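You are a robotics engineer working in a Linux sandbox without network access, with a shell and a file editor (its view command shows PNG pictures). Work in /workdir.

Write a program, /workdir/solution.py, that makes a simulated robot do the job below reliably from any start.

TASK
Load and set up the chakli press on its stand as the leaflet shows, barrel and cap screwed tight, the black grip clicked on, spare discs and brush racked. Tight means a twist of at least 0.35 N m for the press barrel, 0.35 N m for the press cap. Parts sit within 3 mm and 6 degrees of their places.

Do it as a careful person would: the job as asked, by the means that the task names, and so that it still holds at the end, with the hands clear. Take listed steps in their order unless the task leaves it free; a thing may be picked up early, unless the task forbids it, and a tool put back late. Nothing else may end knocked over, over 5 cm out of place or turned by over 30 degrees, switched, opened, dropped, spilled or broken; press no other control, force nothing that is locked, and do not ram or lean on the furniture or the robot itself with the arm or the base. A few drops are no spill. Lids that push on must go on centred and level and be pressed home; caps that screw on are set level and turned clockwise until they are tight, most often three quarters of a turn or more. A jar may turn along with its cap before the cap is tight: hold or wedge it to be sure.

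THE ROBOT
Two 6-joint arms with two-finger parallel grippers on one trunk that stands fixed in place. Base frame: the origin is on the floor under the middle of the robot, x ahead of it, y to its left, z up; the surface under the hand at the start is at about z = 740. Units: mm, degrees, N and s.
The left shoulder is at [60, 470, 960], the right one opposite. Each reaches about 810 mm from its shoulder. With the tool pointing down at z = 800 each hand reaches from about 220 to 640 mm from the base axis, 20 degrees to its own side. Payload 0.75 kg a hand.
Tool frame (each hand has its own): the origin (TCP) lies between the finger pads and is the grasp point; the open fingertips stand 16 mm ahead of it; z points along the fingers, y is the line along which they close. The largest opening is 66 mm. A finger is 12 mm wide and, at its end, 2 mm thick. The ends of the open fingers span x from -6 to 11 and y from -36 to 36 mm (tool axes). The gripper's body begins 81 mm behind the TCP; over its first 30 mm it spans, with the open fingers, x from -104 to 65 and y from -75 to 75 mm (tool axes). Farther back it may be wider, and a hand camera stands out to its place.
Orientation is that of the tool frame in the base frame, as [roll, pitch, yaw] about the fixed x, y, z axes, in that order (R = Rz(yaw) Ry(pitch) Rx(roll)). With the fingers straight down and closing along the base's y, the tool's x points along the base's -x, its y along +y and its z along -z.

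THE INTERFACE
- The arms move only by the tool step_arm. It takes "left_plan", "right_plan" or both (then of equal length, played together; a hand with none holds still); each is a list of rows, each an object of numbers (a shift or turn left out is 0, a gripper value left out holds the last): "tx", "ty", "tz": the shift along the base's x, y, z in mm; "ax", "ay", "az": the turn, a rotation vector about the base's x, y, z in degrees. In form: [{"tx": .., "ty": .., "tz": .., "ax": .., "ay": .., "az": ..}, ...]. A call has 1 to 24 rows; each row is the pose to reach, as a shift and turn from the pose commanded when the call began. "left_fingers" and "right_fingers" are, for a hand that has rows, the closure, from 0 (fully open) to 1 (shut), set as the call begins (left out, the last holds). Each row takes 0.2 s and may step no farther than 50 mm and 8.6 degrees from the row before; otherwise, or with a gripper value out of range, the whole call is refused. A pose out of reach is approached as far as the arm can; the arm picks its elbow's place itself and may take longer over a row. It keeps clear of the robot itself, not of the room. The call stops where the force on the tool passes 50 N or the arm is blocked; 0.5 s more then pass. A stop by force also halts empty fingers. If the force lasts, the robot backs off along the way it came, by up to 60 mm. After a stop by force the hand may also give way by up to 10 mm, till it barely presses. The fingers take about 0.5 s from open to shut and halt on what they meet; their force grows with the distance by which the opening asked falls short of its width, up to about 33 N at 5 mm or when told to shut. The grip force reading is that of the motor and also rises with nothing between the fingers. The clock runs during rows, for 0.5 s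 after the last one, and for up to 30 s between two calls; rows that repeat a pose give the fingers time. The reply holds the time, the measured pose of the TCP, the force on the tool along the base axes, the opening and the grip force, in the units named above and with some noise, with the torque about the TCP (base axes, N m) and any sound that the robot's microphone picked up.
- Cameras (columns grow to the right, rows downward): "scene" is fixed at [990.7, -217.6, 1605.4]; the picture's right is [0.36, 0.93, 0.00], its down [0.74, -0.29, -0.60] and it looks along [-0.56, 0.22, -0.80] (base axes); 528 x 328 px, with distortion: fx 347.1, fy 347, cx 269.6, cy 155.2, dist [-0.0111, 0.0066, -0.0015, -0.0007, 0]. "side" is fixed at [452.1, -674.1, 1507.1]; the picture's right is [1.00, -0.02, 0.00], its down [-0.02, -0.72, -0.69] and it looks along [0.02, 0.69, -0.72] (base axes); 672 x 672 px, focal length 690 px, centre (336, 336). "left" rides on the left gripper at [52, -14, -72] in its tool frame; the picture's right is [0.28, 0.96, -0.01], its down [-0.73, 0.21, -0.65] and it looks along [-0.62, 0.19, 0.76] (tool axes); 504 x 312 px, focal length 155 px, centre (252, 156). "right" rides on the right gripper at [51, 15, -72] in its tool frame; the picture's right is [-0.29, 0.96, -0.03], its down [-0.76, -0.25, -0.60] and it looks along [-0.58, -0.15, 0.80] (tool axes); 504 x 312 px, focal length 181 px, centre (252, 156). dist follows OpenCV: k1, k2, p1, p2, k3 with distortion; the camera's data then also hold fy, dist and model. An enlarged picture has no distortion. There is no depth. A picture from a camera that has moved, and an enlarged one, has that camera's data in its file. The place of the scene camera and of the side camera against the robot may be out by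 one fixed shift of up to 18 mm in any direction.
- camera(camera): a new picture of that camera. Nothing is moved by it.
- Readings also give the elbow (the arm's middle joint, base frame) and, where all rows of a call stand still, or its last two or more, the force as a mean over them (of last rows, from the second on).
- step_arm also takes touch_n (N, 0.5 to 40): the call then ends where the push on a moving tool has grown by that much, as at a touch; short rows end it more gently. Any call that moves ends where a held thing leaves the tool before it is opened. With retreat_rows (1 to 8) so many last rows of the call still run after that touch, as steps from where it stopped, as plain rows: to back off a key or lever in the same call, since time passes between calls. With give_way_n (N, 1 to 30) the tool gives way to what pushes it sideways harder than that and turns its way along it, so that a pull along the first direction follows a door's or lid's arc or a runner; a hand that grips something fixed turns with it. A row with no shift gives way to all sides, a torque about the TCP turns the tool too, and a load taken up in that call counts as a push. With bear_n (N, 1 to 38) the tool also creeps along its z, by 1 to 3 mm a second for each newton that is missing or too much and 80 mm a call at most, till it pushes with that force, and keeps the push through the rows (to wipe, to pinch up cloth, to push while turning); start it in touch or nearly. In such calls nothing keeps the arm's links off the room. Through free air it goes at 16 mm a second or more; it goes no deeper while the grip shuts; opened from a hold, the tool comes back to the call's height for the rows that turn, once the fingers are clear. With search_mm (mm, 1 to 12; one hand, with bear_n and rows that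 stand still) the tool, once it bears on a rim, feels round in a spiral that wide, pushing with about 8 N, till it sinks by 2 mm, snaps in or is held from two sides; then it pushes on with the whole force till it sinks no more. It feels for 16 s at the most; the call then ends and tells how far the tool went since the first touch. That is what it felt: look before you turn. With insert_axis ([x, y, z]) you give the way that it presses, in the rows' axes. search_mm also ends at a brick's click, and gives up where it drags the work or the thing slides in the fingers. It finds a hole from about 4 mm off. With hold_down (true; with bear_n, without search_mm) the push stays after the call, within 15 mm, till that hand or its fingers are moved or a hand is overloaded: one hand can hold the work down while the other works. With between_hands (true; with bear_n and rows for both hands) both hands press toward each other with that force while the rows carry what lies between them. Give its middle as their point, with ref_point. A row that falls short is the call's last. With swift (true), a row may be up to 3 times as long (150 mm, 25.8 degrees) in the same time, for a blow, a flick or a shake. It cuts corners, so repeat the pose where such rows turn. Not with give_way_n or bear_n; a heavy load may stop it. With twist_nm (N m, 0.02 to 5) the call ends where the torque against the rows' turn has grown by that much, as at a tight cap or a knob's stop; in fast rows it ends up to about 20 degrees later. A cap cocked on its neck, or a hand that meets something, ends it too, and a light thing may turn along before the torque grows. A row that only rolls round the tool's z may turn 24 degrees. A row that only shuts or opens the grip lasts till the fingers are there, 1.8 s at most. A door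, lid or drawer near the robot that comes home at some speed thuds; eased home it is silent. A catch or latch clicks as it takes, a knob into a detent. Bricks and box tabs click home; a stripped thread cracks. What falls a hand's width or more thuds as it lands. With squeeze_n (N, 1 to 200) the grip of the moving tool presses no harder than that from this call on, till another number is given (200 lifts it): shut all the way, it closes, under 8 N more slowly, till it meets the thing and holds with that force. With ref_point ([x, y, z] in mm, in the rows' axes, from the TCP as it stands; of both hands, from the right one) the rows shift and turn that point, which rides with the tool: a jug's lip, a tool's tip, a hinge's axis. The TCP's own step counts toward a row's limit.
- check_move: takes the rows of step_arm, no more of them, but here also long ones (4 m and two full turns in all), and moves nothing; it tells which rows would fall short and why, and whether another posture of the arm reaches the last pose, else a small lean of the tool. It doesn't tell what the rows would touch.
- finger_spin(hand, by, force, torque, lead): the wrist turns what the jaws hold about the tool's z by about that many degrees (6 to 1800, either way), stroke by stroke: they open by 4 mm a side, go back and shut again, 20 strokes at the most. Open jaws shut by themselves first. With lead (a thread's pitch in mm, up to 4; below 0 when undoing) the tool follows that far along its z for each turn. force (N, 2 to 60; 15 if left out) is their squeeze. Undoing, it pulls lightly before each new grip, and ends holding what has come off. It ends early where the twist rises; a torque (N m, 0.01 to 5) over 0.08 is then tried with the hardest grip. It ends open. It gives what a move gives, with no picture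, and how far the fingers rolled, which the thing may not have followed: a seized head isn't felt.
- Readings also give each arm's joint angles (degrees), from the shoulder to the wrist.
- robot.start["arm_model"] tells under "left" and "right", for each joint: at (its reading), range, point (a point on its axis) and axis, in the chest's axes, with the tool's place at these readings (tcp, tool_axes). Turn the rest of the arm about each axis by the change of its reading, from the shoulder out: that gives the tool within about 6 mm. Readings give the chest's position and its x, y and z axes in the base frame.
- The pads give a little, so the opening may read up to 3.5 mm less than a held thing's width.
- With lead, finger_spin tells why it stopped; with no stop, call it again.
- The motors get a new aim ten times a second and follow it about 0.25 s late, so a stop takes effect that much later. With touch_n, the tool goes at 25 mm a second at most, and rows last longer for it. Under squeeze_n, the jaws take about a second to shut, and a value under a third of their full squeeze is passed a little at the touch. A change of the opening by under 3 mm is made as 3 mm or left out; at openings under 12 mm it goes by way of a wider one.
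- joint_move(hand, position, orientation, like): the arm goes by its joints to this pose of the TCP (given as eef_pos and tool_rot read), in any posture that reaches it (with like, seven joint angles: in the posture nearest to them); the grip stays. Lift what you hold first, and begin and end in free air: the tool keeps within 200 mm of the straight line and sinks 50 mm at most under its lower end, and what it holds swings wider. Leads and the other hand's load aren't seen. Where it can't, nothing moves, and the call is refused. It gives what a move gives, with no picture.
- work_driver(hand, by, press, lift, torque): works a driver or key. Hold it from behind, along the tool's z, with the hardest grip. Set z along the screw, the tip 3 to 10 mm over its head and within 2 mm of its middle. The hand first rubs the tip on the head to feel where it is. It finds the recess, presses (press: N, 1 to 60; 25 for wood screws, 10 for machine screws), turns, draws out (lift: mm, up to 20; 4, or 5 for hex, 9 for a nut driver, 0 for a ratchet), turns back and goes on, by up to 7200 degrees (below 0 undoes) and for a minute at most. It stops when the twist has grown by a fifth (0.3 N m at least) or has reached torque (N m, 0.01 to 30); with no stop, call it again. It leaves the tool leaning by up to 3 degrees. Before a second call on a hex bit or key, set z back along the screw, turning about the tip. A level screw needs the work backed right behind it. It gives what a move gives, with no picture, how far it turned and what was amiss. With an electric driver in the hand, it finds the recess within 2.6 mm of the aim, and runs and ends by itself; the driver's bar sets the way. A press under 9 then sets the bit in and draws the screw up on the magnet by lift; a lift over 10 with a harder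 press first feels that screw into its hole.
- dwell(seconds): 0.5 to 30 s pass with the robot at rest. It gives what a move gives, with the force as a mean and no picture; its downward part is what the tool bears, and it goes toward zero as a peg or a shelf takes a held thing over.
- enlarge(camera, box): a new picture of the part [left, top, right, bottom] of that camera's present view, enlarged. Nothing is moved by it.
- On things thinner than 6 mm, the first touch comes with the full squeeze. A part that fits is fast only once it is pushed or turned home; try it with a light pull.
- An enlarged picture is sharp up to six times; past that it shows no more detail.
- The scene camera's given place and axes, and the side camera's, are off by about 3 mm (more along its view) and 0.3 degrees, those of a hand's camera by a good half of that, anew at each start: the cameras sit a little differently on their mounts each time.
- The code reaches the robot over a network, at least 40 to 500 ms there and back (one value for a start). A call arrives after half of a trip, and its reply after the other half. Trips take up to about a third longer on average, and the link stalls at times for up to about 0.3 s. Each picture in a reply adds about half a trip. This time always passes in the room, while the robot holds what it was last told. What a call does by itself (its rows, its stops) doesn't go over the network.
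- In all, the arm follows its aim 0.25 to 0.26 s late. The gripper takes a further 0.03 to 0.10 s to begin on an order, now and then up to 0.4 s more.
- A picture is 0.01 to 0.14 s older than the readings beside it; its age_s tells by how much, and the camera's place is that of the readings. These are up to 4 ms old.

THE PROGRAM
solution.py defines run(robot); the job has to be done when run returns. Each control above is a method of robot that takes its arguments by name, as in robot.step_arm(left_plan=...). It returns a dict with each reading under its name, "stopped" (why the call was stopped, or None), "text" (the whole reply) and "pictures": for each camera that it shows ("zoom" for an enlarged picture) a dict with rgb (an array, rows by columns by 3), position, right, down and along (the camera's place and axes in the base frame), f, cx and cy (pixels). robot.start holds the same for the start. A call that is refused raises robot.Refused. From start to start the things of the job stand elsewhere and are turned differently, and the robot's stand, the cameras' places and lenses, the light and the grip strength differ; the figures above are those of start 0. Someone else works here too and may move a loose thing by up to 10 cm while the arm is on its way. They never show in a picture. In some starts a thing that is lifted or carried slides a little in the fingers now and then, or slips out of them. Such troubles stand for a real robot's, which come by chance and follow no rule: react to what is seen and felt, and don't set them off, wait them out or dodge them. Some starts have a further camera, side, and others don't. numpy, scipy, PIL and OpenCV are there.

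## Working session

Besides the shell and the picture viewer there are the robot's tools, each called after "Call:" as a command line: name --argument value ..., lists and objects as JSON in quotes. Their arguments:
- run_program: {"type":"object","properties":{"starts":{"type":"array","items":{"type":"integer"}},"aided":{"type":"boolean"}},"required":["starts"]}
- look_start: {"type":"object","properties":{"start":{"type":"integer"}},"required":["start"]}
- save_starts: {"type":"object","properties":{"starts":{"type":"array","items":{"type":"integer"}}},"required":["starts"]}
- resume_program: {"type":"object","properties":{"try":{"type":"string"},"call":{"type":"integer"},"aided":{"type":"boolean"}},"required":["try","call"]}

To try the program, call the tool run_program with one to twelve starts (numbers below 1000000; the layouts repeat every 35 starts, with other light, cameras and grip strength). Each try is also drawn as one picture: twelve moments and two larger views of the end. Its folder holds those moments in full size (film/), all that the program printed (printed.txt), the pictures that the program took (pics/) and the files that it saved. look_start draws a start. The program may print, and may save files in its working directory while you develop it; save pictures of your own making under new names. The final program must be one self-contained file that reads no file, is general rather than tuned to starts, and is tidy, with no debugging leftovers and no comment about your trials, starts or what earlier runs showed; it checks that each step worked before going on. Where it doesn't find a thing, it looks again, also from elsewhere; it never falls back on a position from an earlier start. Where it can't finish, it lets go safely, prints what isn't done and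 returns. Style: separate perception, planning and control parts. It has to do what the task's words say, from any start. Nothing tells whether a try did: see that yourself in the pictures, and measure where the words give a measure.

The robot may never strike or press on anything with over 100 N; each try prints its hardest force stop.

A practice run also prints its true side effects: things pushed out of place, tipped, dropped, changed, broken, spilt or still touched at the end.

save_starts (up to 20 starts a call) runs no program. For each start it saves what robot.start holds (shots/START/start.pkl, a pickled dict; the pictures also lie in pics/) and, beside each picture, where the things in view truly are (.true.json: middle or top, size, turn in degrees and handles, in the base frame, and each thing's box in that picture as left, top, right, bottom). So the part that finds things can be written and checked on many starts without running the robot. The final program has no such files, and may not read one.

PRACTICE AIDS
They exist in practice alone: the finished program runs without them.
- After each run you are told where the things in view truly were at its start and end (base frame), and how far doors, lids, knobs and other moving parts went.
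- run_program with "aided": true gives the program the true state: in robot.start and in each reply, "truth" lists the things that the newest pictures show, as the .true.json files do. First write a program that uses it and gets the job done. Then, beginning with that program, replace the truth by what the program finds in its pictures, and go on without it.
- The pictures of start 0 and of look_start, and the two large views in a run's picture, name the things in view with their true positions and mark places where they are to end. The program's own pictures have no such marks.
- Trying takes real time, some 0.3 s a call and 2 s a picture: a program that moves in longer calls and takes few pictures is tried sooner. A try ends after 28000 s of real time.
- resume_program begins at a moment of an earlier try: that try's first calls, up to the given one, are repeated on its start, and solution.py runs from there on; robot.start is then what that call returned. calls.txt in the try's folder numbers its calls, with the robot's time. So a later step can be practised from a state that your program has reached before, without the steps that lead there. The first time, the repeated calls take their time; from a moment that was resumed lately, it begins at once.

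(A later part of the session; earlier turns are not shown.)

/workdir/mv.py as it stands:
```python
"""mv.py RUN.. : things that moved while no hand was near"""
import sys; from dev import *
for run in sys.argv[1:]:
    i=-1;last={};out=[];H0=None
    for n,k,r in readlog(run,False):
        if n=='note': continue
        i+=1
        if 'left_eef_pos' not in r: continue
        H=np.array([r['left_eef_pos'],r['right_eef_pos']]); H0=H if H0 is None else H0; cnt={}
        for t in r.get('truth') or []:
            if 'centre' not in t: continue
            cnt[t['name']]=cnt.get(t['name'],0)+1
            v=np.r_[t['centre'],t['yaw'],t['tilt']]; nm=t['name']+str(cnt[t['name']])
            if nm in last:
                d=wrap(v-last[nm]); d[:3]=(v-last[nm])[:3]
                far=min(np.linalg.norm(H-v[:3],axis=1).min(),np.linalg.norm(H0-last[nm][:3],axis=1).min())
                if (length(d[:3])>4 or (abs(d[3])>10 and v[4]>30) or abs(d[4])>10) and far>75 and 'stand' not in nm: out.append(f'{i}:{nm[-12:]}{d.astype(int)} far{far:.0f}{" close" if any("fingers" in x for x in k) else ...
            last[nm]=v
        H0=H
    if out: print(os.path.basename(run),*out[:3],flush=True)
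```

Call:
run_program --starts '[13,21,2,10,17,22,0,5,8,15,23,28]' --aided true

```text
start 13: the program ran to its end; ended at 1349 s after 728 calls; force stops 0; side effects: none; picture: runs/038_start13/film.png
truly, at the start (base frame, mm): press stand middle [421.0, -86.0, 755.0], turned -7.0 degrees; steel press disc middle [320.0, -444.0, 766.0], turned 86.0 degrees; steel press disc middle [368.0, -440.0, 766.0], turned 92.0 degrees; steel press disc middle [397.0, -439.0, 766.0], turned 92.0 degrees; steel press disc middle [426.0, -439.0, 766.0], turned 92.0 degrees; steel press disc middle [455.0, -438.0, 766.0], turned 92.0 degrees; steel press disc middle [484.0, -437.0, 766.0], turned 92.0 degrees; six sided press ring middle [516.0, 109.0, 754.0], turned -130.0 degrees; brass star disc middle [297.0, -347.0, 754.0], turned 119.0 degrees; dough roll middle [326.0, 71.0, 773.0], turned -159.0 degrees; press plunger middle [349.0, 310.0, 788.0], turned -141.0 degrees; steel wing grip middle [317.0, 200.0, 756.0], turned 92.0 degrees; blue disc brush middle [446.0, -344.0, 785.0], turned -29.0 degrees; press barrel middle [512.0, 190.0, 771.0], turned -26.0 degrees; press cap middle [418.0, 111.0, 759.0], turned 21.0 degrees; black palm grip middle [374.0, -340.0, 757.0], turned -88.0 degrees
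truly, at the end (base frame, mm): press stand middle [359.0, -40.0, 755.0], turned -10.0 degrees; steel press disc middle [299.0, -447.0, 745.0], turned 70.0 degrees; steel press disc middle [374.0, -450.0, 766.0], turned 91.0 degrees; steel press disc middle [403.0, -447.0, 766.0], turned 92.0 degrees; steel press disc middle [432.0, -449.0, 766.0], turned 91.0 degrees; steel press disc middle [461.0, -446.0, 766.0], turned 92.0 degrees; steel press disc middle [490.0, -446.0, 766.0], turned 92.0 degrees; six sided press ring middle [354.0, -68.0, 760.0], turned -132.0 degrees; brass star disc middle [355.0, -68.0, 758.0], turned 131.0 degrees; dough roll middle [355.0, -69.0, 787.0], turned 144.0 degrees; press plunger middle [354.0, -68.0, 858.0], turned 127.0 degrees; steel wing grip middle [354.0, -69.0, 830.0], turned -10.0 degrees; blue disc brush middle [463.0, -377.0, 750.0], turned 24.0 degrees; press barrel middle [354.0, -68.0, 802.0], turned 120.0 degrees; press cap middle [354.0, -68.0, 846.0], turned -11.0 degrees; black palm grip middle [354.0, -68.0, 900.0], turned -6.0 degrees
Stopped, because the brush cannot be reached. Not done: spare disc, spare disc, spare disc, spare disc, spare disc, spare disc, brush.

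start 21: the program ran to its end; ended at 1448 s after 810 calls; force stops 0; side effects: none; picture: runs/038_start21/film.png
truly, at the start (base frame, mm): press stand middle [498.0, 115.0, 769.0], turned -102.0 degrees; steel press disc middle [398.0, -228.0, 780.0], turned 87.0 degrees; steel press disc middle [455.0, -215.0, 780.0], turned 99.0 degrees; steel press disc middle [484.0, -210.0, 780.0], turned 99.0 degrees; steel press disc middle [512.0, -206.0, 780.0], turned 99.0 degrees; steel press disc middle [541.0, -201.0, 780.0], turned 99.0 degrees; steel press disc middle [589.0, -180.0, 780.0], turned 103.0 degrees; six sided press ring middle [519.0, 302.0, 768.0], turned 57.0 degrees; brass star disc middle [370.0, -139.0, 768.0], turned -100.0 degrees; dough roll middle [415.0, 362.0, 788.0], turned -160.0 degrees; press plunger middle [474.0, 410.0, 802.0], turned -87.0 degrees; steel wing grip middle [320.0, 366.0, 771.0], turned 89.0 degrees; blue disc brush middle [540.0, -91.0, 800.0], turned 133.0 degrees; press barrel middle [560.0, 404.0, 785.0], turned 109.0 degrees; press cap middle [416.0, 297.0, 773.0], turned 159.0 degrees; black palm grip middle [448.0, -135.0, 772.0], turned -59.0 degrees
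truly, at the end (base frame, mm): press stand middle [365.0, 44.0, 769.0], turned -104.0 degrees; steel press disc middle [398.0, -228.0, 780.0], turned 87.0 degrees; steel press disc middle [455.0, -215.0, 780.0], turned 99.0 degrees; steel press disc middle [484.0, -210.0, 780.0], turned 99.0 degrees; steel press disc middle [512.0, -206.0, 780.0], turned 99.0 degrees; steel press disc middle [541.0, -201.0, 780.0], turned 99.0 degrees; steel press disc middle [589.0, -180.0, 780.0], turned 103.0 degrees; six sided press ring middle [337.0, 51.0, 774.0], turned 17.0 degrees; brass star disc middle [336.0, 53.0, 772.0], turned -129.0 degrees; dough roll middle [336.0, 50.0, 801.0], turned 163.0 degrees; press plunger middle [337.0, 51.0, 871.0], turned -131.0 degrees; steel wing grip middle [336.0, 51.0, 844.0], turned -104.0 degrees; blue disc brush middle [298.0, -19.0, 813.0], turned 136.0 degrees; press barrel middle [337.0, 51.0, 816.0], turned -59.0 degrees; press cap middle [337.0, 51.0, 860.0], turned 63.0 degrees; black palm grip middle [337.0, 51.0, 913.0], turned -72.0 degrees

start 2: the program ran to its end; ended at 1568 s after 825 calls; force stops 0; side effects: none; picture: runs/038_start2/film.png
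truly, at the start (base frame, mm): press stand middle [503.0, 11.0, 772.0], turned -75.0 degrees; steel press disc middle [439.0, -303.0, 783.0], turned 97.0 degrees; steel press disc middle [469.0, -300.0, 783.0], turned 97.0 degrees; steel press disc middle [498.0, -296.0, 783.0], turned 97.0 degrees; steel press disc middle [527.0, -293.0, 783.0], turned 97.0 degrees; steel press disc middle [557.0, -289.0, 783.0], turned 97.0 degrees; steel press disc middle [586.0, -286.0, 783.0], turned 97.0 degrees; six sided press ring middle [534.0, 209.0, 771.0], turned 0.0 degrees; brass star disc middle [390.0, -221.0, 771.0], turned 82.0 degrees; dough roll middle [452.0, 305.0, 791.0], turned -38.0 degrees; press plunger middle [427.0, 474.0, 761.0], turned 55.0 degrees; steel wing grip middle [335.0, 267.0, 773.0], turned -95.0 degrees; blue disc brush middle [543.0, -181.0, 803.0], turned 61.0 degrees; press barrel middle [551.0, 358.0, 788.0], turned 67.0 degrees; press cap middle [420.0, 217.0, 776.0], turned 43.0 degrees; black palm grip middle [347.0, -54.0, 763.0], turned -108.0 degrees
truly, at the end (base frame, mm): press stand middle [370.0, -22.0, 772.0], turned -78.0 degrees; steel press disc middle [439.0, -302.0, 783.0], turned 97.0 degrees; steel press disc middle [469.0, -299.0, 783.0], turned 97.0 degrees; steel press disc middle [498.0, -295.0, 783.0], turned 97.0 degrees; steel press disc middle [527.0, -292.0, 783.0], turned 97.0 degrees; steel press disc middle [557.0, -288.0, 783.0], turned 97.0 degrees; steel press disc middle [586.0, -285.0, 783.0], turned 97.0 degrees; six sided press ring middle [341.0, -28.0, 777.0], turned -139.0 degrees; brass star disc middle [341.0, -28.0, 775.0], turned 90.0 degrees; dough roll middle [338.0, -27.0, 805.0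], turned -115.0 degrees; press plunger middle [341.0, -28.0, 877.0], turned 135.0 degrees; steel wing grip middle [341.0, -28.0, 848.0], turned 103.0 degrees; blue disc brush middle [337.0, -110.0, 817.0], turned 79.0 degrees; press barrel middle [341.0, -28.0, 820.0], turned -99.0 degrees; press cap middle [341.0, -28.0, 865.0], turned 177.0 degrees; black palm grip middle [341.0, -28.0, 920.0], turned -142.0 degrees

start 10: the program ran to its end; ended at 1326 s after 796 calls; force stops 0; side effects: none; picture: runs/038_start10/film.png
truly, at the start (base frame, mm): press stand middle [455.0, 82.0, 765.0], turned -103.0 degrees; steel press disc middle [350.0, -258.0, 776.0], turned 94.0 degrees; steel press disc middle [378.0, -256.0, 776.0], turned 94.0 degrees; steel press disc middle [407.0, -254.0, 776.0], turned 94.0 degrees; steel press disc middle [436.0, -252.0, 776.0], turned 94.0 degrees; steel press disc middle [465.0, -250.0, 776.0], turned 94.0 degrees; steel press disc middle [494.0, -249.0, 776.0], turned 94.0 degrees; six sided press ring middle [496.0, 260.0, 764.0], turned -92.0 degrees; brass star disc middle [303.0, -171.0, 764.0], turned 78.0 degrees; dough roll middle [335.0, 225.0, 783.0], turned -31.0 degrees; press plunger middle [342.0, 552.0, 755.0], turned 129.0 degrees; steel wing grip middle [308.0, 340.0, 767.0], turned 92.0 degrees; blue disc brush middle [451.0, -151.0, 795.0], turned -165.0 degrees; press barrel middle [447.0, 403.0, 781.0], turned 15.0 degrees; press cap middle [381.0, 261.0, 769.0], turned 136.0 degrees; black palm grip middle [399.0, -163.0, 768.0], turned -1.0 degrees
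truly, at the end (base frame, mm): press stand middle [335.0, 24.0, 765.0], turned -103.0 degrees; steel press disc middle [350.0, -258.0, 776.0], turned 94.0 degrees; steel press disc middle [378.0, -256.0, 776.0], turned 94.0 degrees; steel press disc middle [407.0, -254.0, 776.0], turned 94.0 degrees; steel press disc middle [436.0, -252.0, 776.0], turned 94.0 degrees; steel press disc middle [465.0, -250.0, 776.0], turned 94.0 degrees; steel press disc middle [494.0, -249.0, 776.0], turned 94.0 degrees; six sided press ring middle [307.0, 31.0, 770.0], turned -105.0 degrees; brass star disc middle [307.0, 32.0, 768.0], turned 35.0 degrees; dough roll middle [305.0, 32.0, 797.0], turned -55.0 degrees; press plunger middle [307.0, 31.0, 868.0], turned 24.0 degrees; steel wing grip middle [307.0, 31.0, 840.0], turned 75.0 degrees; blue disc brush middle [268.0, -40.0, 809.0], turned -149.0 degrees; press barrel middle [307.0, 31.0, 812.0], turned 118.0 degrees; press cap middle [307.0, 31.0, 856.0], turned 177.0 degrees; black palm grip middle [307.0, 31.0, 909.0], turned 47.0 degrees

start 17: the program ran to its end; ended at 1543 s after 831 calls; force stops 0; side effects: none; picture: runs/038_start17/film.png
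truly, at the start (base frame, mm): press stand middle [448.0, -31.0, 766.0], turned 104.0 degrees; steel press disc middle [412.0, -315.0, 778.0], turned 87.0 degrees; steel press disc middle [442.0, -317.0, 778.0], turned 87.0 degrees; steel press disc middle [472.0, -318.0, 778.0], turned 87.0 degrees; steel press disc middle [502.0, -320.0, 778.0], turned 87.0 degrees; steel press disc middle [531.0, -321.0, 778.0], turned 87.0 degrees; steel press disc middle [561.0, -322.0, 778.0], turned 87.0 degrees; six sided press ring middle [534.0, 193.0, 765.0], turned 89.0 degrees; brass star disc middle [381.0, -225.0, 766.0], turned 116.0 degrees; dough roll middle [632.0, 345.0, 761.0], turned 94.0 degrees; press plunger middle [436.0, 320.0, 800.0], turned 110.0 degrees; steel wing grip middle [334.0, 224.0, 768.0], turned 85.0 degrees; blue disc brush middle [541.0, -243.0, 798.0], turned -96.0 degrees; press barrel middle [504.0, 329.0, 781.0], turned 119.0 degrees; press cap middle [450.0, 151.0, 770.0], turned 45.0 degrees; black palm grip middle [453.0, -210.0, 769.0], turned 25.0 degrees
truly, at the end (base frame, mm): press stand middle [353.0, -32.0, 766.0], turned 110.0 degrees; steel press disc middle [412.0, -315.0, 778.0], turned 87.0 degrees; steel press disc middle [442.0, -317.0, 778.0], turned 87.0 degrees; steel press disc middle [472.0, -318.0, 778.0], turned 87.0 degrees; steel press disc middle [502.0, -320.0, 778.0], turned 87.0 degrees; steel press disc middle [531.0, -321.0, 778.0], turned 87.0 degrees; steel press disc middle [561.0, -322.0, 778.0], turned 87.0 degrees; six sided press ring middle [381.0, -22.0, 771.0], turned 108.0 degrees; brass star disc middle [381.0, -22.0, 770.0], turned 177.0 degrees; dough roll middle [380.0, -22.0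, 800.0], turned 82.0 degrees; press plunger middle [381.0, -22.0, 872.0], turned 38.0 degrees; steel wing grip middle [380.0, -21.0, 843.0], turned -70.0 degrees; blue disc brush middle [374.0, 61.0, 812.0], turned -74.0 degrees; press barrel middle [381.0, -22.0, 814.0], turned -3.0 degrees; press cap middle [381.0, -22.0, 860.0], turned -96.0 degrees; black palm grip middle [381.0, -22.0, 915.0], turned 25.0 degrees

start 22: the program ran to its end; ended at 1554 s after 787 calls; force stops 0; side effects: none; picture: runs/038_start22/film.png
truly, at the start (base frame, mm): press stand middle [412.0, -26.0, 756.0], turned -44.0 degrees; steel press disc middle [417.0, -340.0, 767.0], turned 95.0 degrees; steel press disc middle [465.0, -350.0, 767.0], turned 94.0 degrees; steel press disc middle [493.0, -348.0, 767.0], turned 94.0 degrees; steel press disc middle [522.0, -346.0, 767.0], turned 94.0 degrees; steel press disc middle [550.0, -344.0, 767.0], turned 94.0 degrees; steel press disc middle [597.0, -333.0, 767.0], turned 96.0 degrees; six sided press ring middle [537.0, 141.0, 754.0], turned -149.0 degrees; brass star disc middle [395.0, -265.0, 755.0], turned 118.0 degrees; dough roll middle [478.0, 412.0, 751.0], turned 176.0 degrees; press plunger middle [434.0, 249.0, 787.0], turned -81.0 degrees; steel wing grip middle [355.0, 235.0, 756.0], turned 87.0 degrees; blue disc brush middle [570.0, -243.0, 786.0], turned -149.0 degrees; press barrel middle [590.0, 370.0, 766.0], turned 41.0 degrees; press cap middle [462.0, 171.0, 759.0], turned 76.0 degrees; black palm grip middle [465.0, -271.0, 758.0], turned -55.0 degrees
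truly, at the end (base frame, mm): press stand middle [412.0, -30.0, 756.0], turned -44.0 degrees; steel press disc middle [417.0, -340.0, 767.0], turned 95.0 degrees; steel press disc middle [465.0, -350.0, 767.0], turned 94.0 degrees; steel press disc middle [493.0, -348.0, 767.0], turned 94.0 degrees; steel press disc middle [522.0, -346.0, 767.0], turned 94.0 degrees; steel press disc middle [550.0, -344.0, 767.0], turned 94.0 degrees; steel press disc middle [597.0, -333.0, 767.0], turned 96.0 degrees; six sided press ring middle [392.0, -50.0, 761.0], turned -166.0 degrees; brass star disc middle [393.0, -50.0, 759.0], turned 177.0 degrees; dough roll middle [391.0, -49.0, 788.0], turned 119.0 degrees; press plunger middle [392.0, -50.0, 857.0], turned -168.0 degrees; steel wing grip middle [392.0, -50.0, 829.0], turned 133.0 degrees; blue disc brush middle [432.0, -118.0, 799.0], turned -73.0 degrees; press barrel middle [392.0, -50.0, 802.0], turned 121.0 degrees; press cap middle [392.0, -50.0, 845.0], turned 111.0 degrees; black palm grip middle [392.0, -50.0, 898.0], turned -50.0 degrees

start 0: the program ran to its end; ended at 1427 s after 835 calls; force stops 0; side effects: none; picture: runs/038_start0/film.png
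truly, at the start (base frame, mm): press stand middle [443.0, -49.0, 763.0], turned 11.0 degrees; steel press disc middle [485.0, -364.0, 775.0], turned 92.0 degrees; steel press disc middle [515.0, -362.0, 775.0], turned 92.0 degrees; steel press disc middle [545.0, -361.0, 775.0], turned 92.0 degrees; steel press disc middle [576.0, -360.0, 775.0], turned 92.0 degrees; steel press disc middle [606.0, -359.0, 775.0], turned 92.0 degrees; steel press disc middle [636.0, -357.0, 775.0], turned 92.0 degrees; six sided press ring middle [536.0, 157.0, 760.0], turned 96.0 degrees; brass star disc middle [442.0, -271.0, 762.0], turned 55.0 degrees; dough roll middle [409.0, 297.0, 781.0], turned 97.0 degrees; press plunger middle [484.0, 222.0, 796.0], turned 31.0 degrees; steel wing grip middle [357.0, 193.0, 762.0], turned -91.0 degrees; blue disc brush middle [615.0, -284.0, 795.0], turned 88.0 degrees; press barrel middle [619.0, 381.0, 767.0], turned 29.0 degrees; press cap middle [480.0, 110.0, 765.0], turned 47.0 degrees; black palm grip middle [547.0, -250.0, 766.0], turned 60.0 degrees
truly, at the end (base frame, mm): press stand middle [410.0, -47.0, 763.0], turned 9.0 degrees; steel press disc middle [485.0, -364.0, 775.0], turned 92.0 degrees; steel press disc middle [515.0, -362.0, 775.0], turned 92.0 degrees; steel press disc middle [545.0, -361.0, 775.0], turned 92.0 degrees; steel press disc middle [576.0, -360.0, 775.0], turned 92.0 degrees; steel press disc middle [606.0, -359.0, 775.0], turned 92.0 degrees; steel press disc middle [636.0, -357.0, 775.0], turned 92.0 degrees; six sided press ring middle [414.0, -77.0, 768.0], turned 67.0 degrees; brass star disc middle [416.0, -78.0, 766.0], turned 69.0 degrees; dough roll middle [414.0, -79.0, 797.0],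 turned -67.0 degrees; press plunger middle [414.0, -77.0, 870.0], turned 57.0 degrees; steel wing grip middle [415.0, -77.0, 841.0], turned 8.0 degrees; blue disc brush middle [498.0, -86.0, 809.0], turned 42.0 degrees; press barrel middle [414.0, -77.0, 812.0], turned 98.0 degrees; press cap middle [414.0, -77.0, 858.0], turned 48.0 degrees; black palm grip middle [414.0, -77.0, 914.0], turned 99.0 degrees

start 5: the program ran to its end; ended at 1350 s after 789 calls; force stops 0; side effects: none; picture: runs/038_start5/film.png
truly, at the start (base frame, mm): press stand middle [441.0, 119.0, 769.0], turned -5.0 degrees; steel press disc middle [429.0, -222.0, 781.0], turned 98.0 degrees; steel press disc middle [459.0, -218.0, 781.0], turned 98.0 degrees; steel press disc middle [489.0, -214.0, 781.0], turned 98.0 degrees; steel press disc middle [519.0, -210.0, 781.0], turned 98.0 degrees; steel press disc middle [549.0, -206.0, 781.0], turned 98.0 degrees; steel press disc middle [579.0, -202.0, 781.0], turned 98.0 degrees; six sided press ring middle [535.0, 309.0, 767.0], turned -149.0 degrees; brass star disc middle [378.0, -132.0, 768.0], turned -75.0 degrees; dough roll middle [306.0, 470.0, 787.0], turned -58.0 degrees; press plunger middle [553.0, 421.0, 802.0], turned -126.0 degrees; steel wing grip middle [336.0, 375.0, 768.0], turned -89.0 degrees; blue disc brush middle [537.0, -125.0, 801.0], turned -136.0 degrees; press barrel middle [511.0, 481.0, 784.0], turned 169.0 degrees; press cap middle [445.0, 264.0, 772.0], turned 156.0 degrees; black palm grip middle [456.0, -94.0, 772.0], turned -76.0 degrees
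truly, at the end (base frame, mm): press stand middle [388.0, 63.0, 769.0], turned -11.0 degrees; steel press disc middle [429.0, -224.0, 781.0], turned 98.0 degrees; steel press disc middle [459.0, -219.0, 781.0], turned 98.0 degrees; steel press disc middle [489.0, -215.0, 781.0], turned 98.0 degrees; steel press disc middle [519.0, -211.0, 781.0], turned 98.0 degrees; steel press disc middle [549.0, -207.0, 781.0], turned 98.0 degrees; steel press disc middle [579.0, -203.0, 781.0], turned 98.0 degrees; six sided press ring middle [382.0, 33.0, 774.0], turned 168.0 degrees; brass star disc middle [382.0, 35.0, 772.0], turned 72.0 degrees; dough roll middle [381.0, 33.0, 803.0], turned 170.0 degrees; press plunger middle [382.0, 34.0, 876.0], turned 178.0 degrees; steel wing grip middle [382.0, 34.0, 847.0], turned -11.0 degrees; blue disc brush middle [457.0, -4.0, 815.0], turned -107.0 degrees; press barrel middle [382.0, 33.0, 818.0], turned 148.0 degrees; press cap middle [382.0, 33.0, 864.0], turned 126.0 degrees; black palm grip middle [382.0, 34.0, 920.0], turned 28.0 degrees

start 8: the program ran to its end; ended at 1724 s after 878 calls; force stops 0; side effects: none; picture: runs/038_start8/film.png
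truly, at the start (base frame, mm): press stand middle [430.0, -9.0, 760.0], turned 97.0 degrees; steel press disc middle [486.0, -306.0, 772.0], turned 97.0 degrees; steel press disc middle [517.0, -302.0, 772.0], turned 97.0 degrees; steel press disc middle [548.0, -299.0, 772.0], turned 97.0 degrees; steel press disc middle [579.0, -295.0, 772.0], turned 97.0 degrees; steel press disc middle [610.0, -291.0, 772.0], turned 97.0 degrees; steel press disc middle [640.0, -288.0, 772.0], turned 97.0 degrees; six sided press ring middle [545.0, 168.0, 757.0], turned 145.0 degrees; brass star disc middle [437.0, -213.0, 759.0], turned 95.0 degrees; dough roll middle [358.0, 338.0, 778.0], turned -106.0 degrees; press plunger middle [427.0, 146.0, 793.0], turned -111.0 degrees; steel wing grip middle [377.0, 237.0, 758.0], turned 85.0 degrees; blue disc brush middle [588.0, -190.0, 793.0], turned 14.0 degrees; press barrel middle [511.0, 281.0, 775.0], turned -171.0 degrees; press cap middle [467.0, 197.0, 762.0], turned -59.0 degrees; black palm grip middle [493.0, -195.0, 763.0], turned -41.0 degrees
truly, at the end (base frame, mm): press stand middle [377.0, -24.0, 760.0], turned 99.0 degrees; steel press disc middle [486.0, -306.0, 772.0], turned 97.0 degrees; steel press disc middle [517.0, -302.0, 772.0], turned 97.0 degrees; steel press disc middle [548.0, -299.0, 772.0], turned 97.0 degrees; steel press disc middle [579.0, -295.0, 772.0], turned 97.0 degrees; steel press disc middle [610.0, -291.0, 772.0], turned 97.0 degrees; steel press disc middle [640.0, -288.0, 772.0], turned 97.0 degrees; six sided press ring middle [408.0, -20.0, 765.0], turned 97.0 degrees; brass star disc middle [407.0, -20.0, 764.0], turned 129.0 degrees; dough roll middle [410.0, -20.0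, 795.0], turned 66.0 degrees; press plunger middle [409.0, -20.0, 871.0], turned -177.0 degrees; steel wing grip middle [407.0, -20.0, 841.0], turned -82.0 degrees; blue disc brush middle [418.0, 66.0, 808.0], turned 14.0 degrees; press barrel middle [408.0, -20.0, 810.0], turned 31.0 degrees; press cap middle [408.0, -20.0, 858.0], turned -153.0 degrees; black palm grip middle [409.0, -20.0, 916.0], turned -42.0 degrees

start 15: the program ran to its end; ended at 1367 s after 735 calls; force stops 0; side effects: none; picture: runs/038_start15/film.png
truly, at the start (base frame, mm): press stand middle [555.0, -115.0, 756.0], turned -1.0 degrees; steel press disc middle [427.0, -414.0, 767.0], turned 97.0 degrees; steel press disc middle [476.0, -394.0, 768.0], turned 98.0 degrees; steel press disc middle [506.0, -390.0, 768.0], turned 98.0 degrees; steel press disc middle [537.0, -386.0, 768.0], turned 98.0 degrees; steel press disc middle [568.0, -381.0, 768.0], turned 98.0 degrees; steel press disc middle [618.0, -360.0, 767.0], turned 103.0 degrees; six sided press ring middle [583.0, 154.0, 754.0], turned -3.0 degrees; brass star disc middle [394.0, -311.0, 755.0], turned 107.0 degrees; dough roll middle [382.0, 312.0, 774.0], turned 62.0 degrees; press plunger middle [650.0, 292.0, 777.0], turned 3.0 degrees; steel wing grip middle [379.0, 199.0, 756.0], turned 114.0 degrees; blue disc brush middle [570.0, -284.0, 788.0], turned -69.0 degrees; press barrel middle [574.0, 311.0, 772.0], turned 94.0 degrees; press cap middle [568.0, 18.0, 746.0], turned -82.0 degrees; black palm grip middle [471.0, -303.0, 758.0], turned 108.0 degrees
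truly, at the end (base frame, mm): press stand middle [415.0, -50.0, 756.0], turned -6.0 degrees; steel press disc middle [427.0, -414.0, 767.0], turned 97.0 degrees; steel press disc middle [476.0, -394.0, 768.0], turned 98.0 degrees; steel press disc middle [506.0, -390.0, 768.0], turned 98.0 degrees; steel press disc middle [537.0, -386.0, 768.0], turned 98.0 degrees; steel press disc middle [568.0, -381.0, 768.0], turned 98.0 degrees; steel press disc middle [618.0, -360.0, 767.0], turned 103.0 degrees; six sided press ring middle [411.0, -81.0, 761.0], turned -7.0 degrees; brass star disc middle [412.0, -83.0, 759.0], turned 103.0 degrees; dough roll middle [411.0, -81.0, 790.0], turned -119.0 degrees; press plunger middle [412.0, -81.0, 866.0], turned 94.0 degrees; steel wing grip middle [422.0, -87.0, 847.0], turned 1.0 degrees; blue disc brush middle [570.0, -284.0, 788.0], turned -69.0 degrees; press barrel middle [411.0, -81.0, 806.0], turned 161.0 degrees; press cap middle [519.0, 253.0, 759.0], turned -129.0 degrees; black palm grip middle [471.0, -303.0, 758.0], turned 108.0 degrees
Stopped, because the wing grip cannot be reached. Not done: spare disc, spare disc, spare disc, spare disc, spare disc, spare disc, wing grip, cap, black grip, brush.

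start 23: the program ran to its end; ended at 1540 s after 898 calls; force stops 0; side effects: none; picture: runs/038_start23/film.png
truly, at the start (base frame, mm): press stand middle [525.0, -94.0, 769.0], turned -174.0 degrees; steel press disc middle [432.0, -389.0, 781.0], turned 79.0 degrees; steel press disc middle [462.0, -395.0, 781.0], turned 79.0 degrees; steel press disc middle [492.0, -400.0, 781.0], turned 79.0 degrees; steel press disc middle [522.0, -406.0, 781.0], turned 79.0 degrees; steel press disc middle [552.0, -412.0, 781.0], turned 79.0 degrees; steel press disc middle [582.0, -417.0, 781.0], turned 79.0 degrees; six sided press ring middle [566.0, 129.0, 767.0], turned 71.0 degrees; brass star disc middle [405.0, -290.0, 769.0], turned -103.0 degrees; dough roll middle [466.0, 309.0, 787.0], turned -79.0 degrees; press plunger middle [549.0, 328.0, 803.0], turned 44.0 degrees; steel wing grip middle [361.0, 231.0, 768.0], turned 67.0 degrees; blue disc brush middle [576.0, -337.0, 802.0], turned 104.0 degrees; press barrel middle [631.0, 282.0, 782.0], turned 51.0 degrees; press cap middle [510.0, 37.0, 760.0], turned 94.0 degrees; black palm grip middle [495.0, -316.0, 772.0], turned -18.0 degrees
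truly, at the end (base frame, mm): press stand middle [415.0, -89.0, 769.0], turned -164.0 degrees; steel press disc middle [432.0, -389.0, 781.0], turned 79.0 degrees; steel press disc middle [462.0, -395.0, 781.0], turned 79.0 degrees; steel press disc middle [492.0, -400.0, 781.0], turned 79.0 degrees; steel press disc middle [522.0, -406.0, 781.0], turned 79.0 degrees; steel press disc middle [552.0, -412.0, 781.0], turned 79.0 degrees; steel press disc middle [582.0, -417.0, 781.0], turned 79.0 degrees; six sided press ring middle [406.0, -60.0, 775.0], turned 14.0 degrees; brass star disc middle [406.0, -58.0, 773.0], turned -105.0 degrees; dough roll middle [406.0, -60.0, 804.0], turned 47.0 degrees; press plunger middle [406.0, -61.0, 878.0], turned -23.0 degrees; steel wing grip middle [406.0, -60.0, 848.0], turned -164.0 degrees; blue disc brush middle [321.0, -61.0, 816.0], turned 80.0 degrees; press barrel middle [406.0, -60.0, 819.0], turned 155.0 degrees; press cap middle [406.0, -60.0, 866.0], turned 158.0 degrees; black palm grip middle [406.0, -61.0, 923.0], turned -9.0 degrees

start 28: the program ran to its end; ended at 1765 s after 1006 calls; force stops 0; side effects: none; picture: runs/038_start28/film.png
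truly, at the start (base frame, mm): press stand middle [411.0, -86.0, 767.0], turned 55.0 degrees; steel press disc middle [373.0, -373.0, 778.0], turned 89.0 degrees; steel press disc middle [423.0, -384.0, 778.0], turned 92.0 degrees; steel press disc middle [452.0, -383.0, 778.0], turned 92.0 degrees; steel press disc middle [481.0, -382.0, 778.0], turned 92.0 degrees; steel press disc middle [510.0, -381.0, 778.0], turned 92.0 degrees; steel press disc middle [539.0, -380.0, 778.0], turned 92.0 degrees; six sided press ring middle [541.0, 122.0, 765.0], turned 143.0 degrees; brass star disc middle [352.0, -293.0, 766.0], turned 70.0 degrees; dough roll middle [465.0, 193.0, 785.0], turned -87.0 degrees; press plunger middle [357.0, 322.0, 787.0], turned 17.0 degrees; steel wing grip middle [340.0, 184.0, 767.0], turned 96.0 degrees; blue disc brush middle [497.0, -294.0, 797.0], turned -108.0 degrees; press barrel middle [577.0, 321.0, 778.0], turned 62.0 degrees; press cap middle [442.0, 112.0, 770.0], turned 59.0 degrees; black palm grip middle [447.0, -294.0, 769.0], turned -95.0 degrees
truly, at the end (base frame, mm): press stand middle [366.0, -64.0, 767.0], turned 45.0 degrees; steel press disc middle [373.0, -373.0, 778.0], turned 89.0 degrees; steel press disc middle [423.0, -384.0, 778.0], turned 92.0 degrees; steel press disc middle [452.0, -383.0, 778.0], turned 92.0 degrees; steel press disc middle [481.0, -382.0, 778.0], turned 92.0 degrees; steel press disc middle [510.0, -381.0, 778.0], turned 92.0 degrees; steel press disc middle [539.0, -380.0, 778.0], turned 92.0 degrees; six sided press ring middle [387.0, -85.0, 772.0], turned 104.0 degrees; brass star disc middle [386.0, -84.0, 770.0], turned 51.0 degrees; dough roll middle [386.0, -83.0, 799.0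], turned 169.0 degrees; press plunger middle [387.0, -84.0, 870.0], turned -169.0 degrees; steel wing grip middle [386.0, -85.0, 842.0], turned -136.0 degrees; blue disc brush middle [456.0, -44.0, 811.0], turned 71.0 degrees; press barrel middle [387.0, -85.0, 814.0], turned -24.0 degrees; press cap middle [387.0, -85.0, 858.0], turned -104.0 degrees; black palm grip middle [387.0, -84.0, 912.0], turned -47.0 degrees
```

```bash
cd /workdir; for r in runs/03[01578]_*; do sed -n '/table edge/,/stand shift/p' $r/log.txt | grep " see spare" | sed -E 's/^.*\] +see spare disc//' | awk -v r=$r '$1>0.45 && ($2<240 || $1<0.55){print r,$1,$2}'; done; for r in runs/038_*; do echo -n "${r#runs/038_}: "; ./lg ${r#runs/} | grep -E "INJECT|MISHAP|SOUND" | sed -E 's/ \[.*//; s/MISHAP (the )?//; s/INJECT /!/; s/SOUND heard: /~/' | grep -v "injected slip" | tr '\n' ';'; echo; done; cat dd.py
```

```text
runs/030_start0 0.52 442
runs/030_start23 0.54 422
runs/030_start23 0.53 416
runs/030_start23 0.53 414
runs/030_start4 0.6 38
runs/037_start23 0.47 372
runs/037_start28 0.6 148
runs/037_start5 0.46 198
start0: 158 !ring;220 !cock;238 star disc does not sit in its place;410 !dough;545 !wing grip;761 ~snap;784 !brush;
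start10: 236 !cock;264 star disc does not sit in its place;521 !wing grip;693 !black grip;755 ~snap;
start13: 190 !star disc;220 !cock;234 star disc does not sit in its place;402 !dough;403 ~thud;699 ~snap;
start15: 146 !cap;201 !ring;257 !star disc;289 !cock;305 star disc does not sit in its place;540 !plunger;705 wing grip cannot be set down as it is held;
start17: 364 !dough;458 !plunger;564 !cap;565 ~thud;740 ~snap;765 !brush;766 ~thud;
start2: 202 left arm was stopped: stopped in row 4 (left hand): the held thing left the tool; the commanded pose is now the measured one;479 !plunger;702 fingers did not get round the part;755 ~snap;779 !brush;
start21: 180 !ring;237 !cock;251 star disc does not sit in its place;416 !dough;565 !cap;566 ~thud;738 ~snap;762 !brush;
start22: 165 !cock;191 star disc does not sit in its place;413 !plunger;474 !wing grip;475 ~thud;537 !cap;747 ~snap;
start23: 205 !ring;262 right arm was stopped: stopped in row 8 (right hand): the held thing left the tool; the commanded pose is now the measured one;289 right arm was stopped: stopped in row 7 (right hand): the held thing left the tool; the commanded pose is now the measured one;319 !cock;320 right arm was stopped: stopped in row 4 (right hand): the held thing left the tool; the commanded pose is now the measured one;488 !dough;489 ~thud;583 left arm was stopped: stopped in row 8 (left hand): the held thing left the tool; the commanded pose is now the measured one;857 ~snap;
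start28: 194 !cock;208 star disc does not sit in its place;634 !wing grip;813 !black grip;896 black grip did not click on;934 black grip did not click on;960 ~snap;
start5: 135 left arm was stopped: stopped in row 5 (left hand): the arm was blocked (hand on something outside); the commanded pose is now the measured one;202 !star disc;235 !cock;254 star disc does not sit in its place;500 !wing grip;667 !black grip;668 ~thud;750 ~snap;
start8: 191 !cock;207 star disc does not sit in its place;375 !dough;476 !plunger;561 !wing grip;787 ~snap;811 !brush;812 ~thud;
import sys,re; from dev import *
for d in sorted(sum((glob.glob(f'runs/{p}*') for p in sys.argv[1:]),[])):
    prev=None;i=-1;hist=[]
    for n,k,r in readlog(d,False):
        if n=='note': continue
        i+=1
        if n!='step_arm': continue
        T={t['name']:t for t in r.get('truth') or []}
        if 'dough roll' not in T or 'press barrel' not in T: continue
        o=np.array(T['dough roll']['centre'])-T['press barrel']['centre']
        h='left' if 'left_plan' in k else 'right'
        if prev and length(o[:2])<6 and o[2]<0:
            P=rpose(r,h); ax=unit(P[:3,0]*[1,1,0]); ay=np.cross(-Z,ax)
            print(d[5:],i,h[0],'lean',round(np.degrees(np.arcsin(P[2,0]))),'before',prev[0],'tilt',prev[1],'after',o[:2],'|%.1f|'%length(o[:2]),'d tool',np.array([(o-prev[0])@ax,(o-prev[0])@ay]).round(1),'gap',prev[2],r[h+'_finger_gap'],'size',T['dough roll']['size'][0]); break
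        prev=(o,T['dough roll']['tilt'],r[h+'_finger_gap'])
```

```bash
cd /workdir && ./lg 038_start13 | cut -c1-150 | sed -n '/STEP brush/,$p' | head -40; python mv.py 038_start13; ./lg 038_start15 | cut -c1-150 | sed -n '/INJECT wing/,$p' | head -20
```

```text
712 STEP brush 0.12 right [0. 0. 72.] [0. 0. -1.] False [-18. 25. 104. 0. 51. 2.]
715 see brush 0.27 202 [2.2 -7.2 3.5] [-0.9 -0.4 -0.0]
723 found brush [465.19 -380.3 749.2] [0.4 -0.9 0.0] 0.7 11.7
727 see brush 0.69 652 [0.1 0.0 -0.8] [0.3 0.1 0.1]
728 END mem 272
038_start13 215: press disc1[-21  -3 -21 -16 -90] far120 close 215: press disc2[  6 -10   0  -1   6] far126 close 215: press disc3[ 6 -8  0  0  5] far139 close
```

```bash
cd /workdir && ./lg 038_start13 186 222 | cut -c1-150; ./lg 038_start15 | cut -c1-150 | grep -v "see stand" | tail -42; echo; ./lg 038_start5 122 150 | cut -c1-150; python dd.py 035 038
```

```text
186 settle [0.29 0.4 -0.2 -0.0 0.1 0.0]
188 closed star disc gap 41.8 of 43.41 [0.4 -0.3 0.2 -0.1 0.5 0.2]
190 INJECT star disc [316.71 -324.9 782.6]
192 MISHAP injected slip
204 found star disc [317.64 -325.3 747.0] [-0. -0. 1.] 0.8 12.32
208 see star disc 0.78 582 [-0. 0.0 -0.3] [-0.2 -0.2 -0.0]
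208 SITS star disc [-2.92 -296.8 -14.0] [-40.8 -254.2 -13.] 0.0
208 STEP star disc 3.0 right [0. 0. 1.2] [0. 0. -1.] False [-29. 20. 132. 0. 28. -4.]
210 see star disc 0.86 292 [-0.0 0.0 0.0] [0.1 0.0 -0.0]
212 see star disc 0.86 288 [-0.1 0.0 -0.0] [0.1 0.2 0.0]
212 see star disc 0.87 580 [0.0 -0. 0.0] [0. -0.0 -0.0]
213 settle [0.26 0.4 0.1 -0.1 -0.0 0.0]
215 closed star disc gap 42.0 of 43.41 [-0.3 0.0 -1.2 0.0 0.0 -0.5]
218 held star disc 0.84 240 42.0 [0.0 -0.0 0.4] [-0.0 -0.0 0.6]
218 lookout [0. 0. 0.]
219 see stand 0.88 [201] [-0.4 -0.3 0.1 0.0]
220 see ring 0.83 277 [-0.6 -0.5 0.] [0. -0. -0.0]
220 INJECT cock [-4.93 0.4 4.]
221 settle [0.75 0.4 0.6 -0.1 0.1 -0.2]
658 held wing grip 0.47 592 61.2 [0.2 -0.3 -0.5] [-0.6 1.3 -0.1]
659 settle [-0.62 0.3 -1.5 -0.0 0.3 0.1]
660 rim 0 3 [1.15 -1.7 2.0] [-0.5 -0.1 0.0]
662 held wing grip 0.54 575 61.2 [0.4 0.2 -0.3] [-0.4 2.0 -0.1]
663 settle [0.63 1.8 -1.1 0.2 0.1 0.0]
665 settle [0.5 0.12 -1.2 -0.1 -0.0 -0.0]
666 rim 0 3 [0.21 -1.6 2.2] [-0.4 -0.3 -0.2]
668 held wing grip 0.59 530 61.2 [-0.1 0.1 0.1] [0.2 1.7 0.4]
669 settle [0.55 0.2 -0.8 0.1 0.1 0.1]
670 rim 0 3 [1.81 0.4 2.9] [-0.3 -0.3 0.0]
672 held wing grip 0.59 522 61.2 [-0.0 0.0 0.1] [-0.2 0.1 -0.1]
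675 held wing grip 0.58 517 61.2 [0.3 -0.1 -0.5] [1.3 0.1 0.8]
675 lookout [25.36 7.4 -74.5]
679 see barrel 0.66 717 [-1.4 1.1 0.] [-0. 0. -0.]
682 settle [-0.31 0.7 -0.5 -0.1 -0.1 0.2]
683 rim 0 3 [1.66 -1. 1.8] [-0.4 -0.5 0.3]
685 held wing grip 0.6 517 61.2 [0.64 0.1 -0.9] [-0.0 0.4 0.0]
686 settle [-0.5 0.5 -2.28 0.1 0.2 -0.0]
687 rim 0 3 [1.28 -1.9 1.7] [-0.5 -0.2 0.0]
689 held wing grip 0.58 517 61.2 [0.2 0.0 -0.3] [0.0 0.3 0.1]
690 settle [-0.28 0.3 -1.2 -0.0 -0.1 0.]
691 rim 0 3 [0.37 -0.8 1.9] [-0.4 -0.5 -0.0]
693 held wing grip 0.63 512 61.2 [3.5 -0.0 -0.9] [-0.9 4.3 1.5]
694 settle [-0.48 -0.5 -0.9 -0.0 0.1 0.1]
695 rim 0 3 [0.85 -1.8 1.7] [-0.3 -0.4 -0.0]
697 held wing grip 0.62 517 61.2 [0.2 -0.0 -1.5] [-1.2 -0.7 -0.4]
698 settle [-0.83 0.7 -1.7 0.0 0.0 0.2]
699 rim 0 3 [-0.4 -1.16 1.7] [-0.1 -0.5 -0.]
701 held wing grip 0.62 525 61.2 [1.6 -0.1 -2.3] [-0.2 0.4 -0.7]
702 settle [-0.11 0.3 -1.1 -0.0 0.2 0.0]
703 rim 0 3 [1.51 -0.4 1.4] [-0.2 -0.2 -0.1]
705 held wing grip 0.66 525 61.2 [-0.0 -0.0 -0.5] [0.2 -0.2 0.0]
705 MISHAP the wing grip cannot be set down as it is held
709 STEP wing grip 2.75 right [0. 0. 3.] [0. 0. -1.] False [-48. 41. 63. -0. 76. -12.]
713 see wing grip 0.26 707 [-7.4 -3.6 -7.9] [1.3 -0.4 -1.8]
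721 found wing grip [409.81 12.6 787.3] [0.0 0.8 0.4] 0.7 13.16
725 see wing grip 0.44 942 [-0.5 -1.8 3.3] [1.3 2.4 1.1]
725 found wing grip [399.83 14.5 785.6] [0.0 0.8 0.4] 0.7 13.03
729 see wing grip 0.49 1045 [9.5 1.4 -4.1] [0.1 1.3 0.8]
729 found wing grip [396.73 8.7 797.2] [0.0 0.8 0.5] 0.6 12.54
733 see wing grip 0.52 1155 [-4.0 0.7 -0.4] [0.1 1.2 0.7]
735 END mem 243

123 see stand 0.9 [232] [0.28 -0.0 0.2 0.0]
124 settle [-0.31 0.5 0.1 0.1 -0.3 0.0]
131 closed stand gap 52.6 of 54.14 [0.1 0.0 -0.1 -0. 0.0 -0.0]
132 dragged [12.65 10.6 -2.1] [-6.1 -5.1 -0.] 53.0 [6.8 1.8 2.9]
133 dragged [-1.86 -1.8 -1.6] [-6.5 -5.4 -0.] 52.6 [0.1 13.6 12.4]
134 dragged [-21.44 -18.3 -1.9] [-10.3 -8.7 -0.] 52.3 [4.8 18. 18.9]
135 STOPPED step_arm stopped in row 5 (left hand): the arm was blocked (hand on something outside); the commanded pose is now the measured one
135 MISHAP the left arm was stopped: stopped in row 5 (left hand): the arm was blocked (hand on something outside); the commanded pose is now the meas
139 resync False [-0.17 3.7 -5.3 0.6 0.0 -0.3]
142 see stand 0.86 [451] [5.7 -2.8 -0.4 -6.4]
142 stand shift [-20. -20. -0.] [] 17.79 11.41
144 see stand 0.89 [250] [-0.4 0.5 0.2 0.0]
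146 see stand 0.89 [231] [0.0 0.1 -0.1 0.0]
147 settle [0.41 1.0 -0.2 0.0 0.1 0.0]
035_start102 548 l lean -8 before [ 0. -1. 39.] tilt 0 after [ 1. -2.] |2.2| d tool [-0.9  1.1] gap 33.9 39.0 size 38.0
035_start11 505 r lean -8 before [ 0.  1. 37.] tilt 0 after [0. 1.] |1.0| d tool [0. 0.] gap 30.0 35.7 size 35.0
035_start29 491 l lean 21 before [ 0.  0. 34.] tilt 0 after [0. 0.] |0.0| d tool [0. 0.] gap 29.2 35.3 size 34.0
035_start30 607 l lean 9 before [ 0.  0. 35.] tilt 0 after [0. 0.] |0.0| d tool [0. 0.] gap 29.1 34.1 size 33.0
035_start31 488 r lean -18 before [-1.  1. 39.] tilt 0 after [-1.  1.] |1.4| d tool [0. 0.] gap 31.9 35.8 size 37.0
035_start34 504 l lean -20 before [ 0.  1. 39.] tilt 0 after [0. 0.] |0.0| d tool [-0.7 -0.7] gap 31.5 34.9 size 37.0
035_start39 497 l lean -18 before [ 0.  0. 37.] tilt 1 after [ 0. -1.] |1.0| d tool [-0.7 -0.7] gap 29.3 35.3 size 35.0
035_start71 504 l lean -22 before [ 0.  0. 37.] tilt 0 after [0. 0.] |0.0| d tool [0. 0.] gap 31.6 35.6 size 37.0
035_start88 589 l lean 1 before [ 0.  0. 36.] tilt 0 after [0. 0.] |0.0| d tool [0. 0.] gap 31.9 35.1 size 37.0
035_start95 675 l lean -28 before [ 1.  0. 37.] tilt 0 after [1. 0.] |1.0| d tool [0. 0.] gap 30.8 33.9 size 37.0
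038_start0 457 l lean 29 before [ 0.  0. 35.] tilt 0 after [ 0. -2.] |2.0| d tool [1.3 1.5] gap 33.2 37.1 size 36.0
038_start10 439 l lean 0 before [ 0.  0. 33.] tilt 0 after [-1.  1.] |1.4| d tool [ 1.4 -0.3] gap 29.2 32.2 size 35.0
038_start13 447 l lean -30 before [ 1. -1. 36.] tilt 180 after [ 1. -1.] |1.4| d tool [0. 0.] gap 31.3 35.3 size 35.0
038_start15 488 l lean 30 before [ 0.  1. 37.] tilt 0 after [0. 0.] |0.0| d tool [0.6 0.8] gap 33.2 38.4 size 37.0
038_start17 409 l lean 50 before [ 0. -1. 36.] tilt 180 after [ 0. -1.] |1.0| d tool [0. 0.] gap 30.8 37.0 size 36.0
038_start2 430 l lean -9 before [ 1. -1. 36.] tilt 0 after [-2. -2.] |2.8| d tool [ 0.8 -3.1] gap 31.2 36.2 size 35.0
038_start21 453 l lean 1 before [ 0.  0. 34.] tilt 0 after [-1.  0.] |1.0| d tool [ 0.6 -0.8] gap 30.7 35.6 size 35.0
038_start22 365 l lean 32 before [ 0.  0. 33.] tilt 1 after [0. 1.] |1.0| d tool [-0. -1.] gap 28.8 34.4 size 34.0
038_start23 526 l lean 46 before [ 0.  1. 36.] tilt 0 after [0. 1.] |1.0| d tool [0. 0.] gap 31.4 38.1 size 37.0
038_start28 515 l lean 33 before [ 0.  0. 36.] tilt 0 after [0. 0.] |0.0| d tool [0. 0.] gap 30.9 36.0 size 35.0
038_start5 421 l lean -1 before [ 0. -1. 35.] tilt 0 after [ 0. -1.] |1.0| d tool [0. 0.] gap 30.8 33.9 size 36.0
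038_start8 424 l lean -39 before [ 1.  0. 36.] tilt 179 after [ 3. -2.] |3.6| d tool [-2.2 -1.8] gap 32.4 38.4 size 37.0
```

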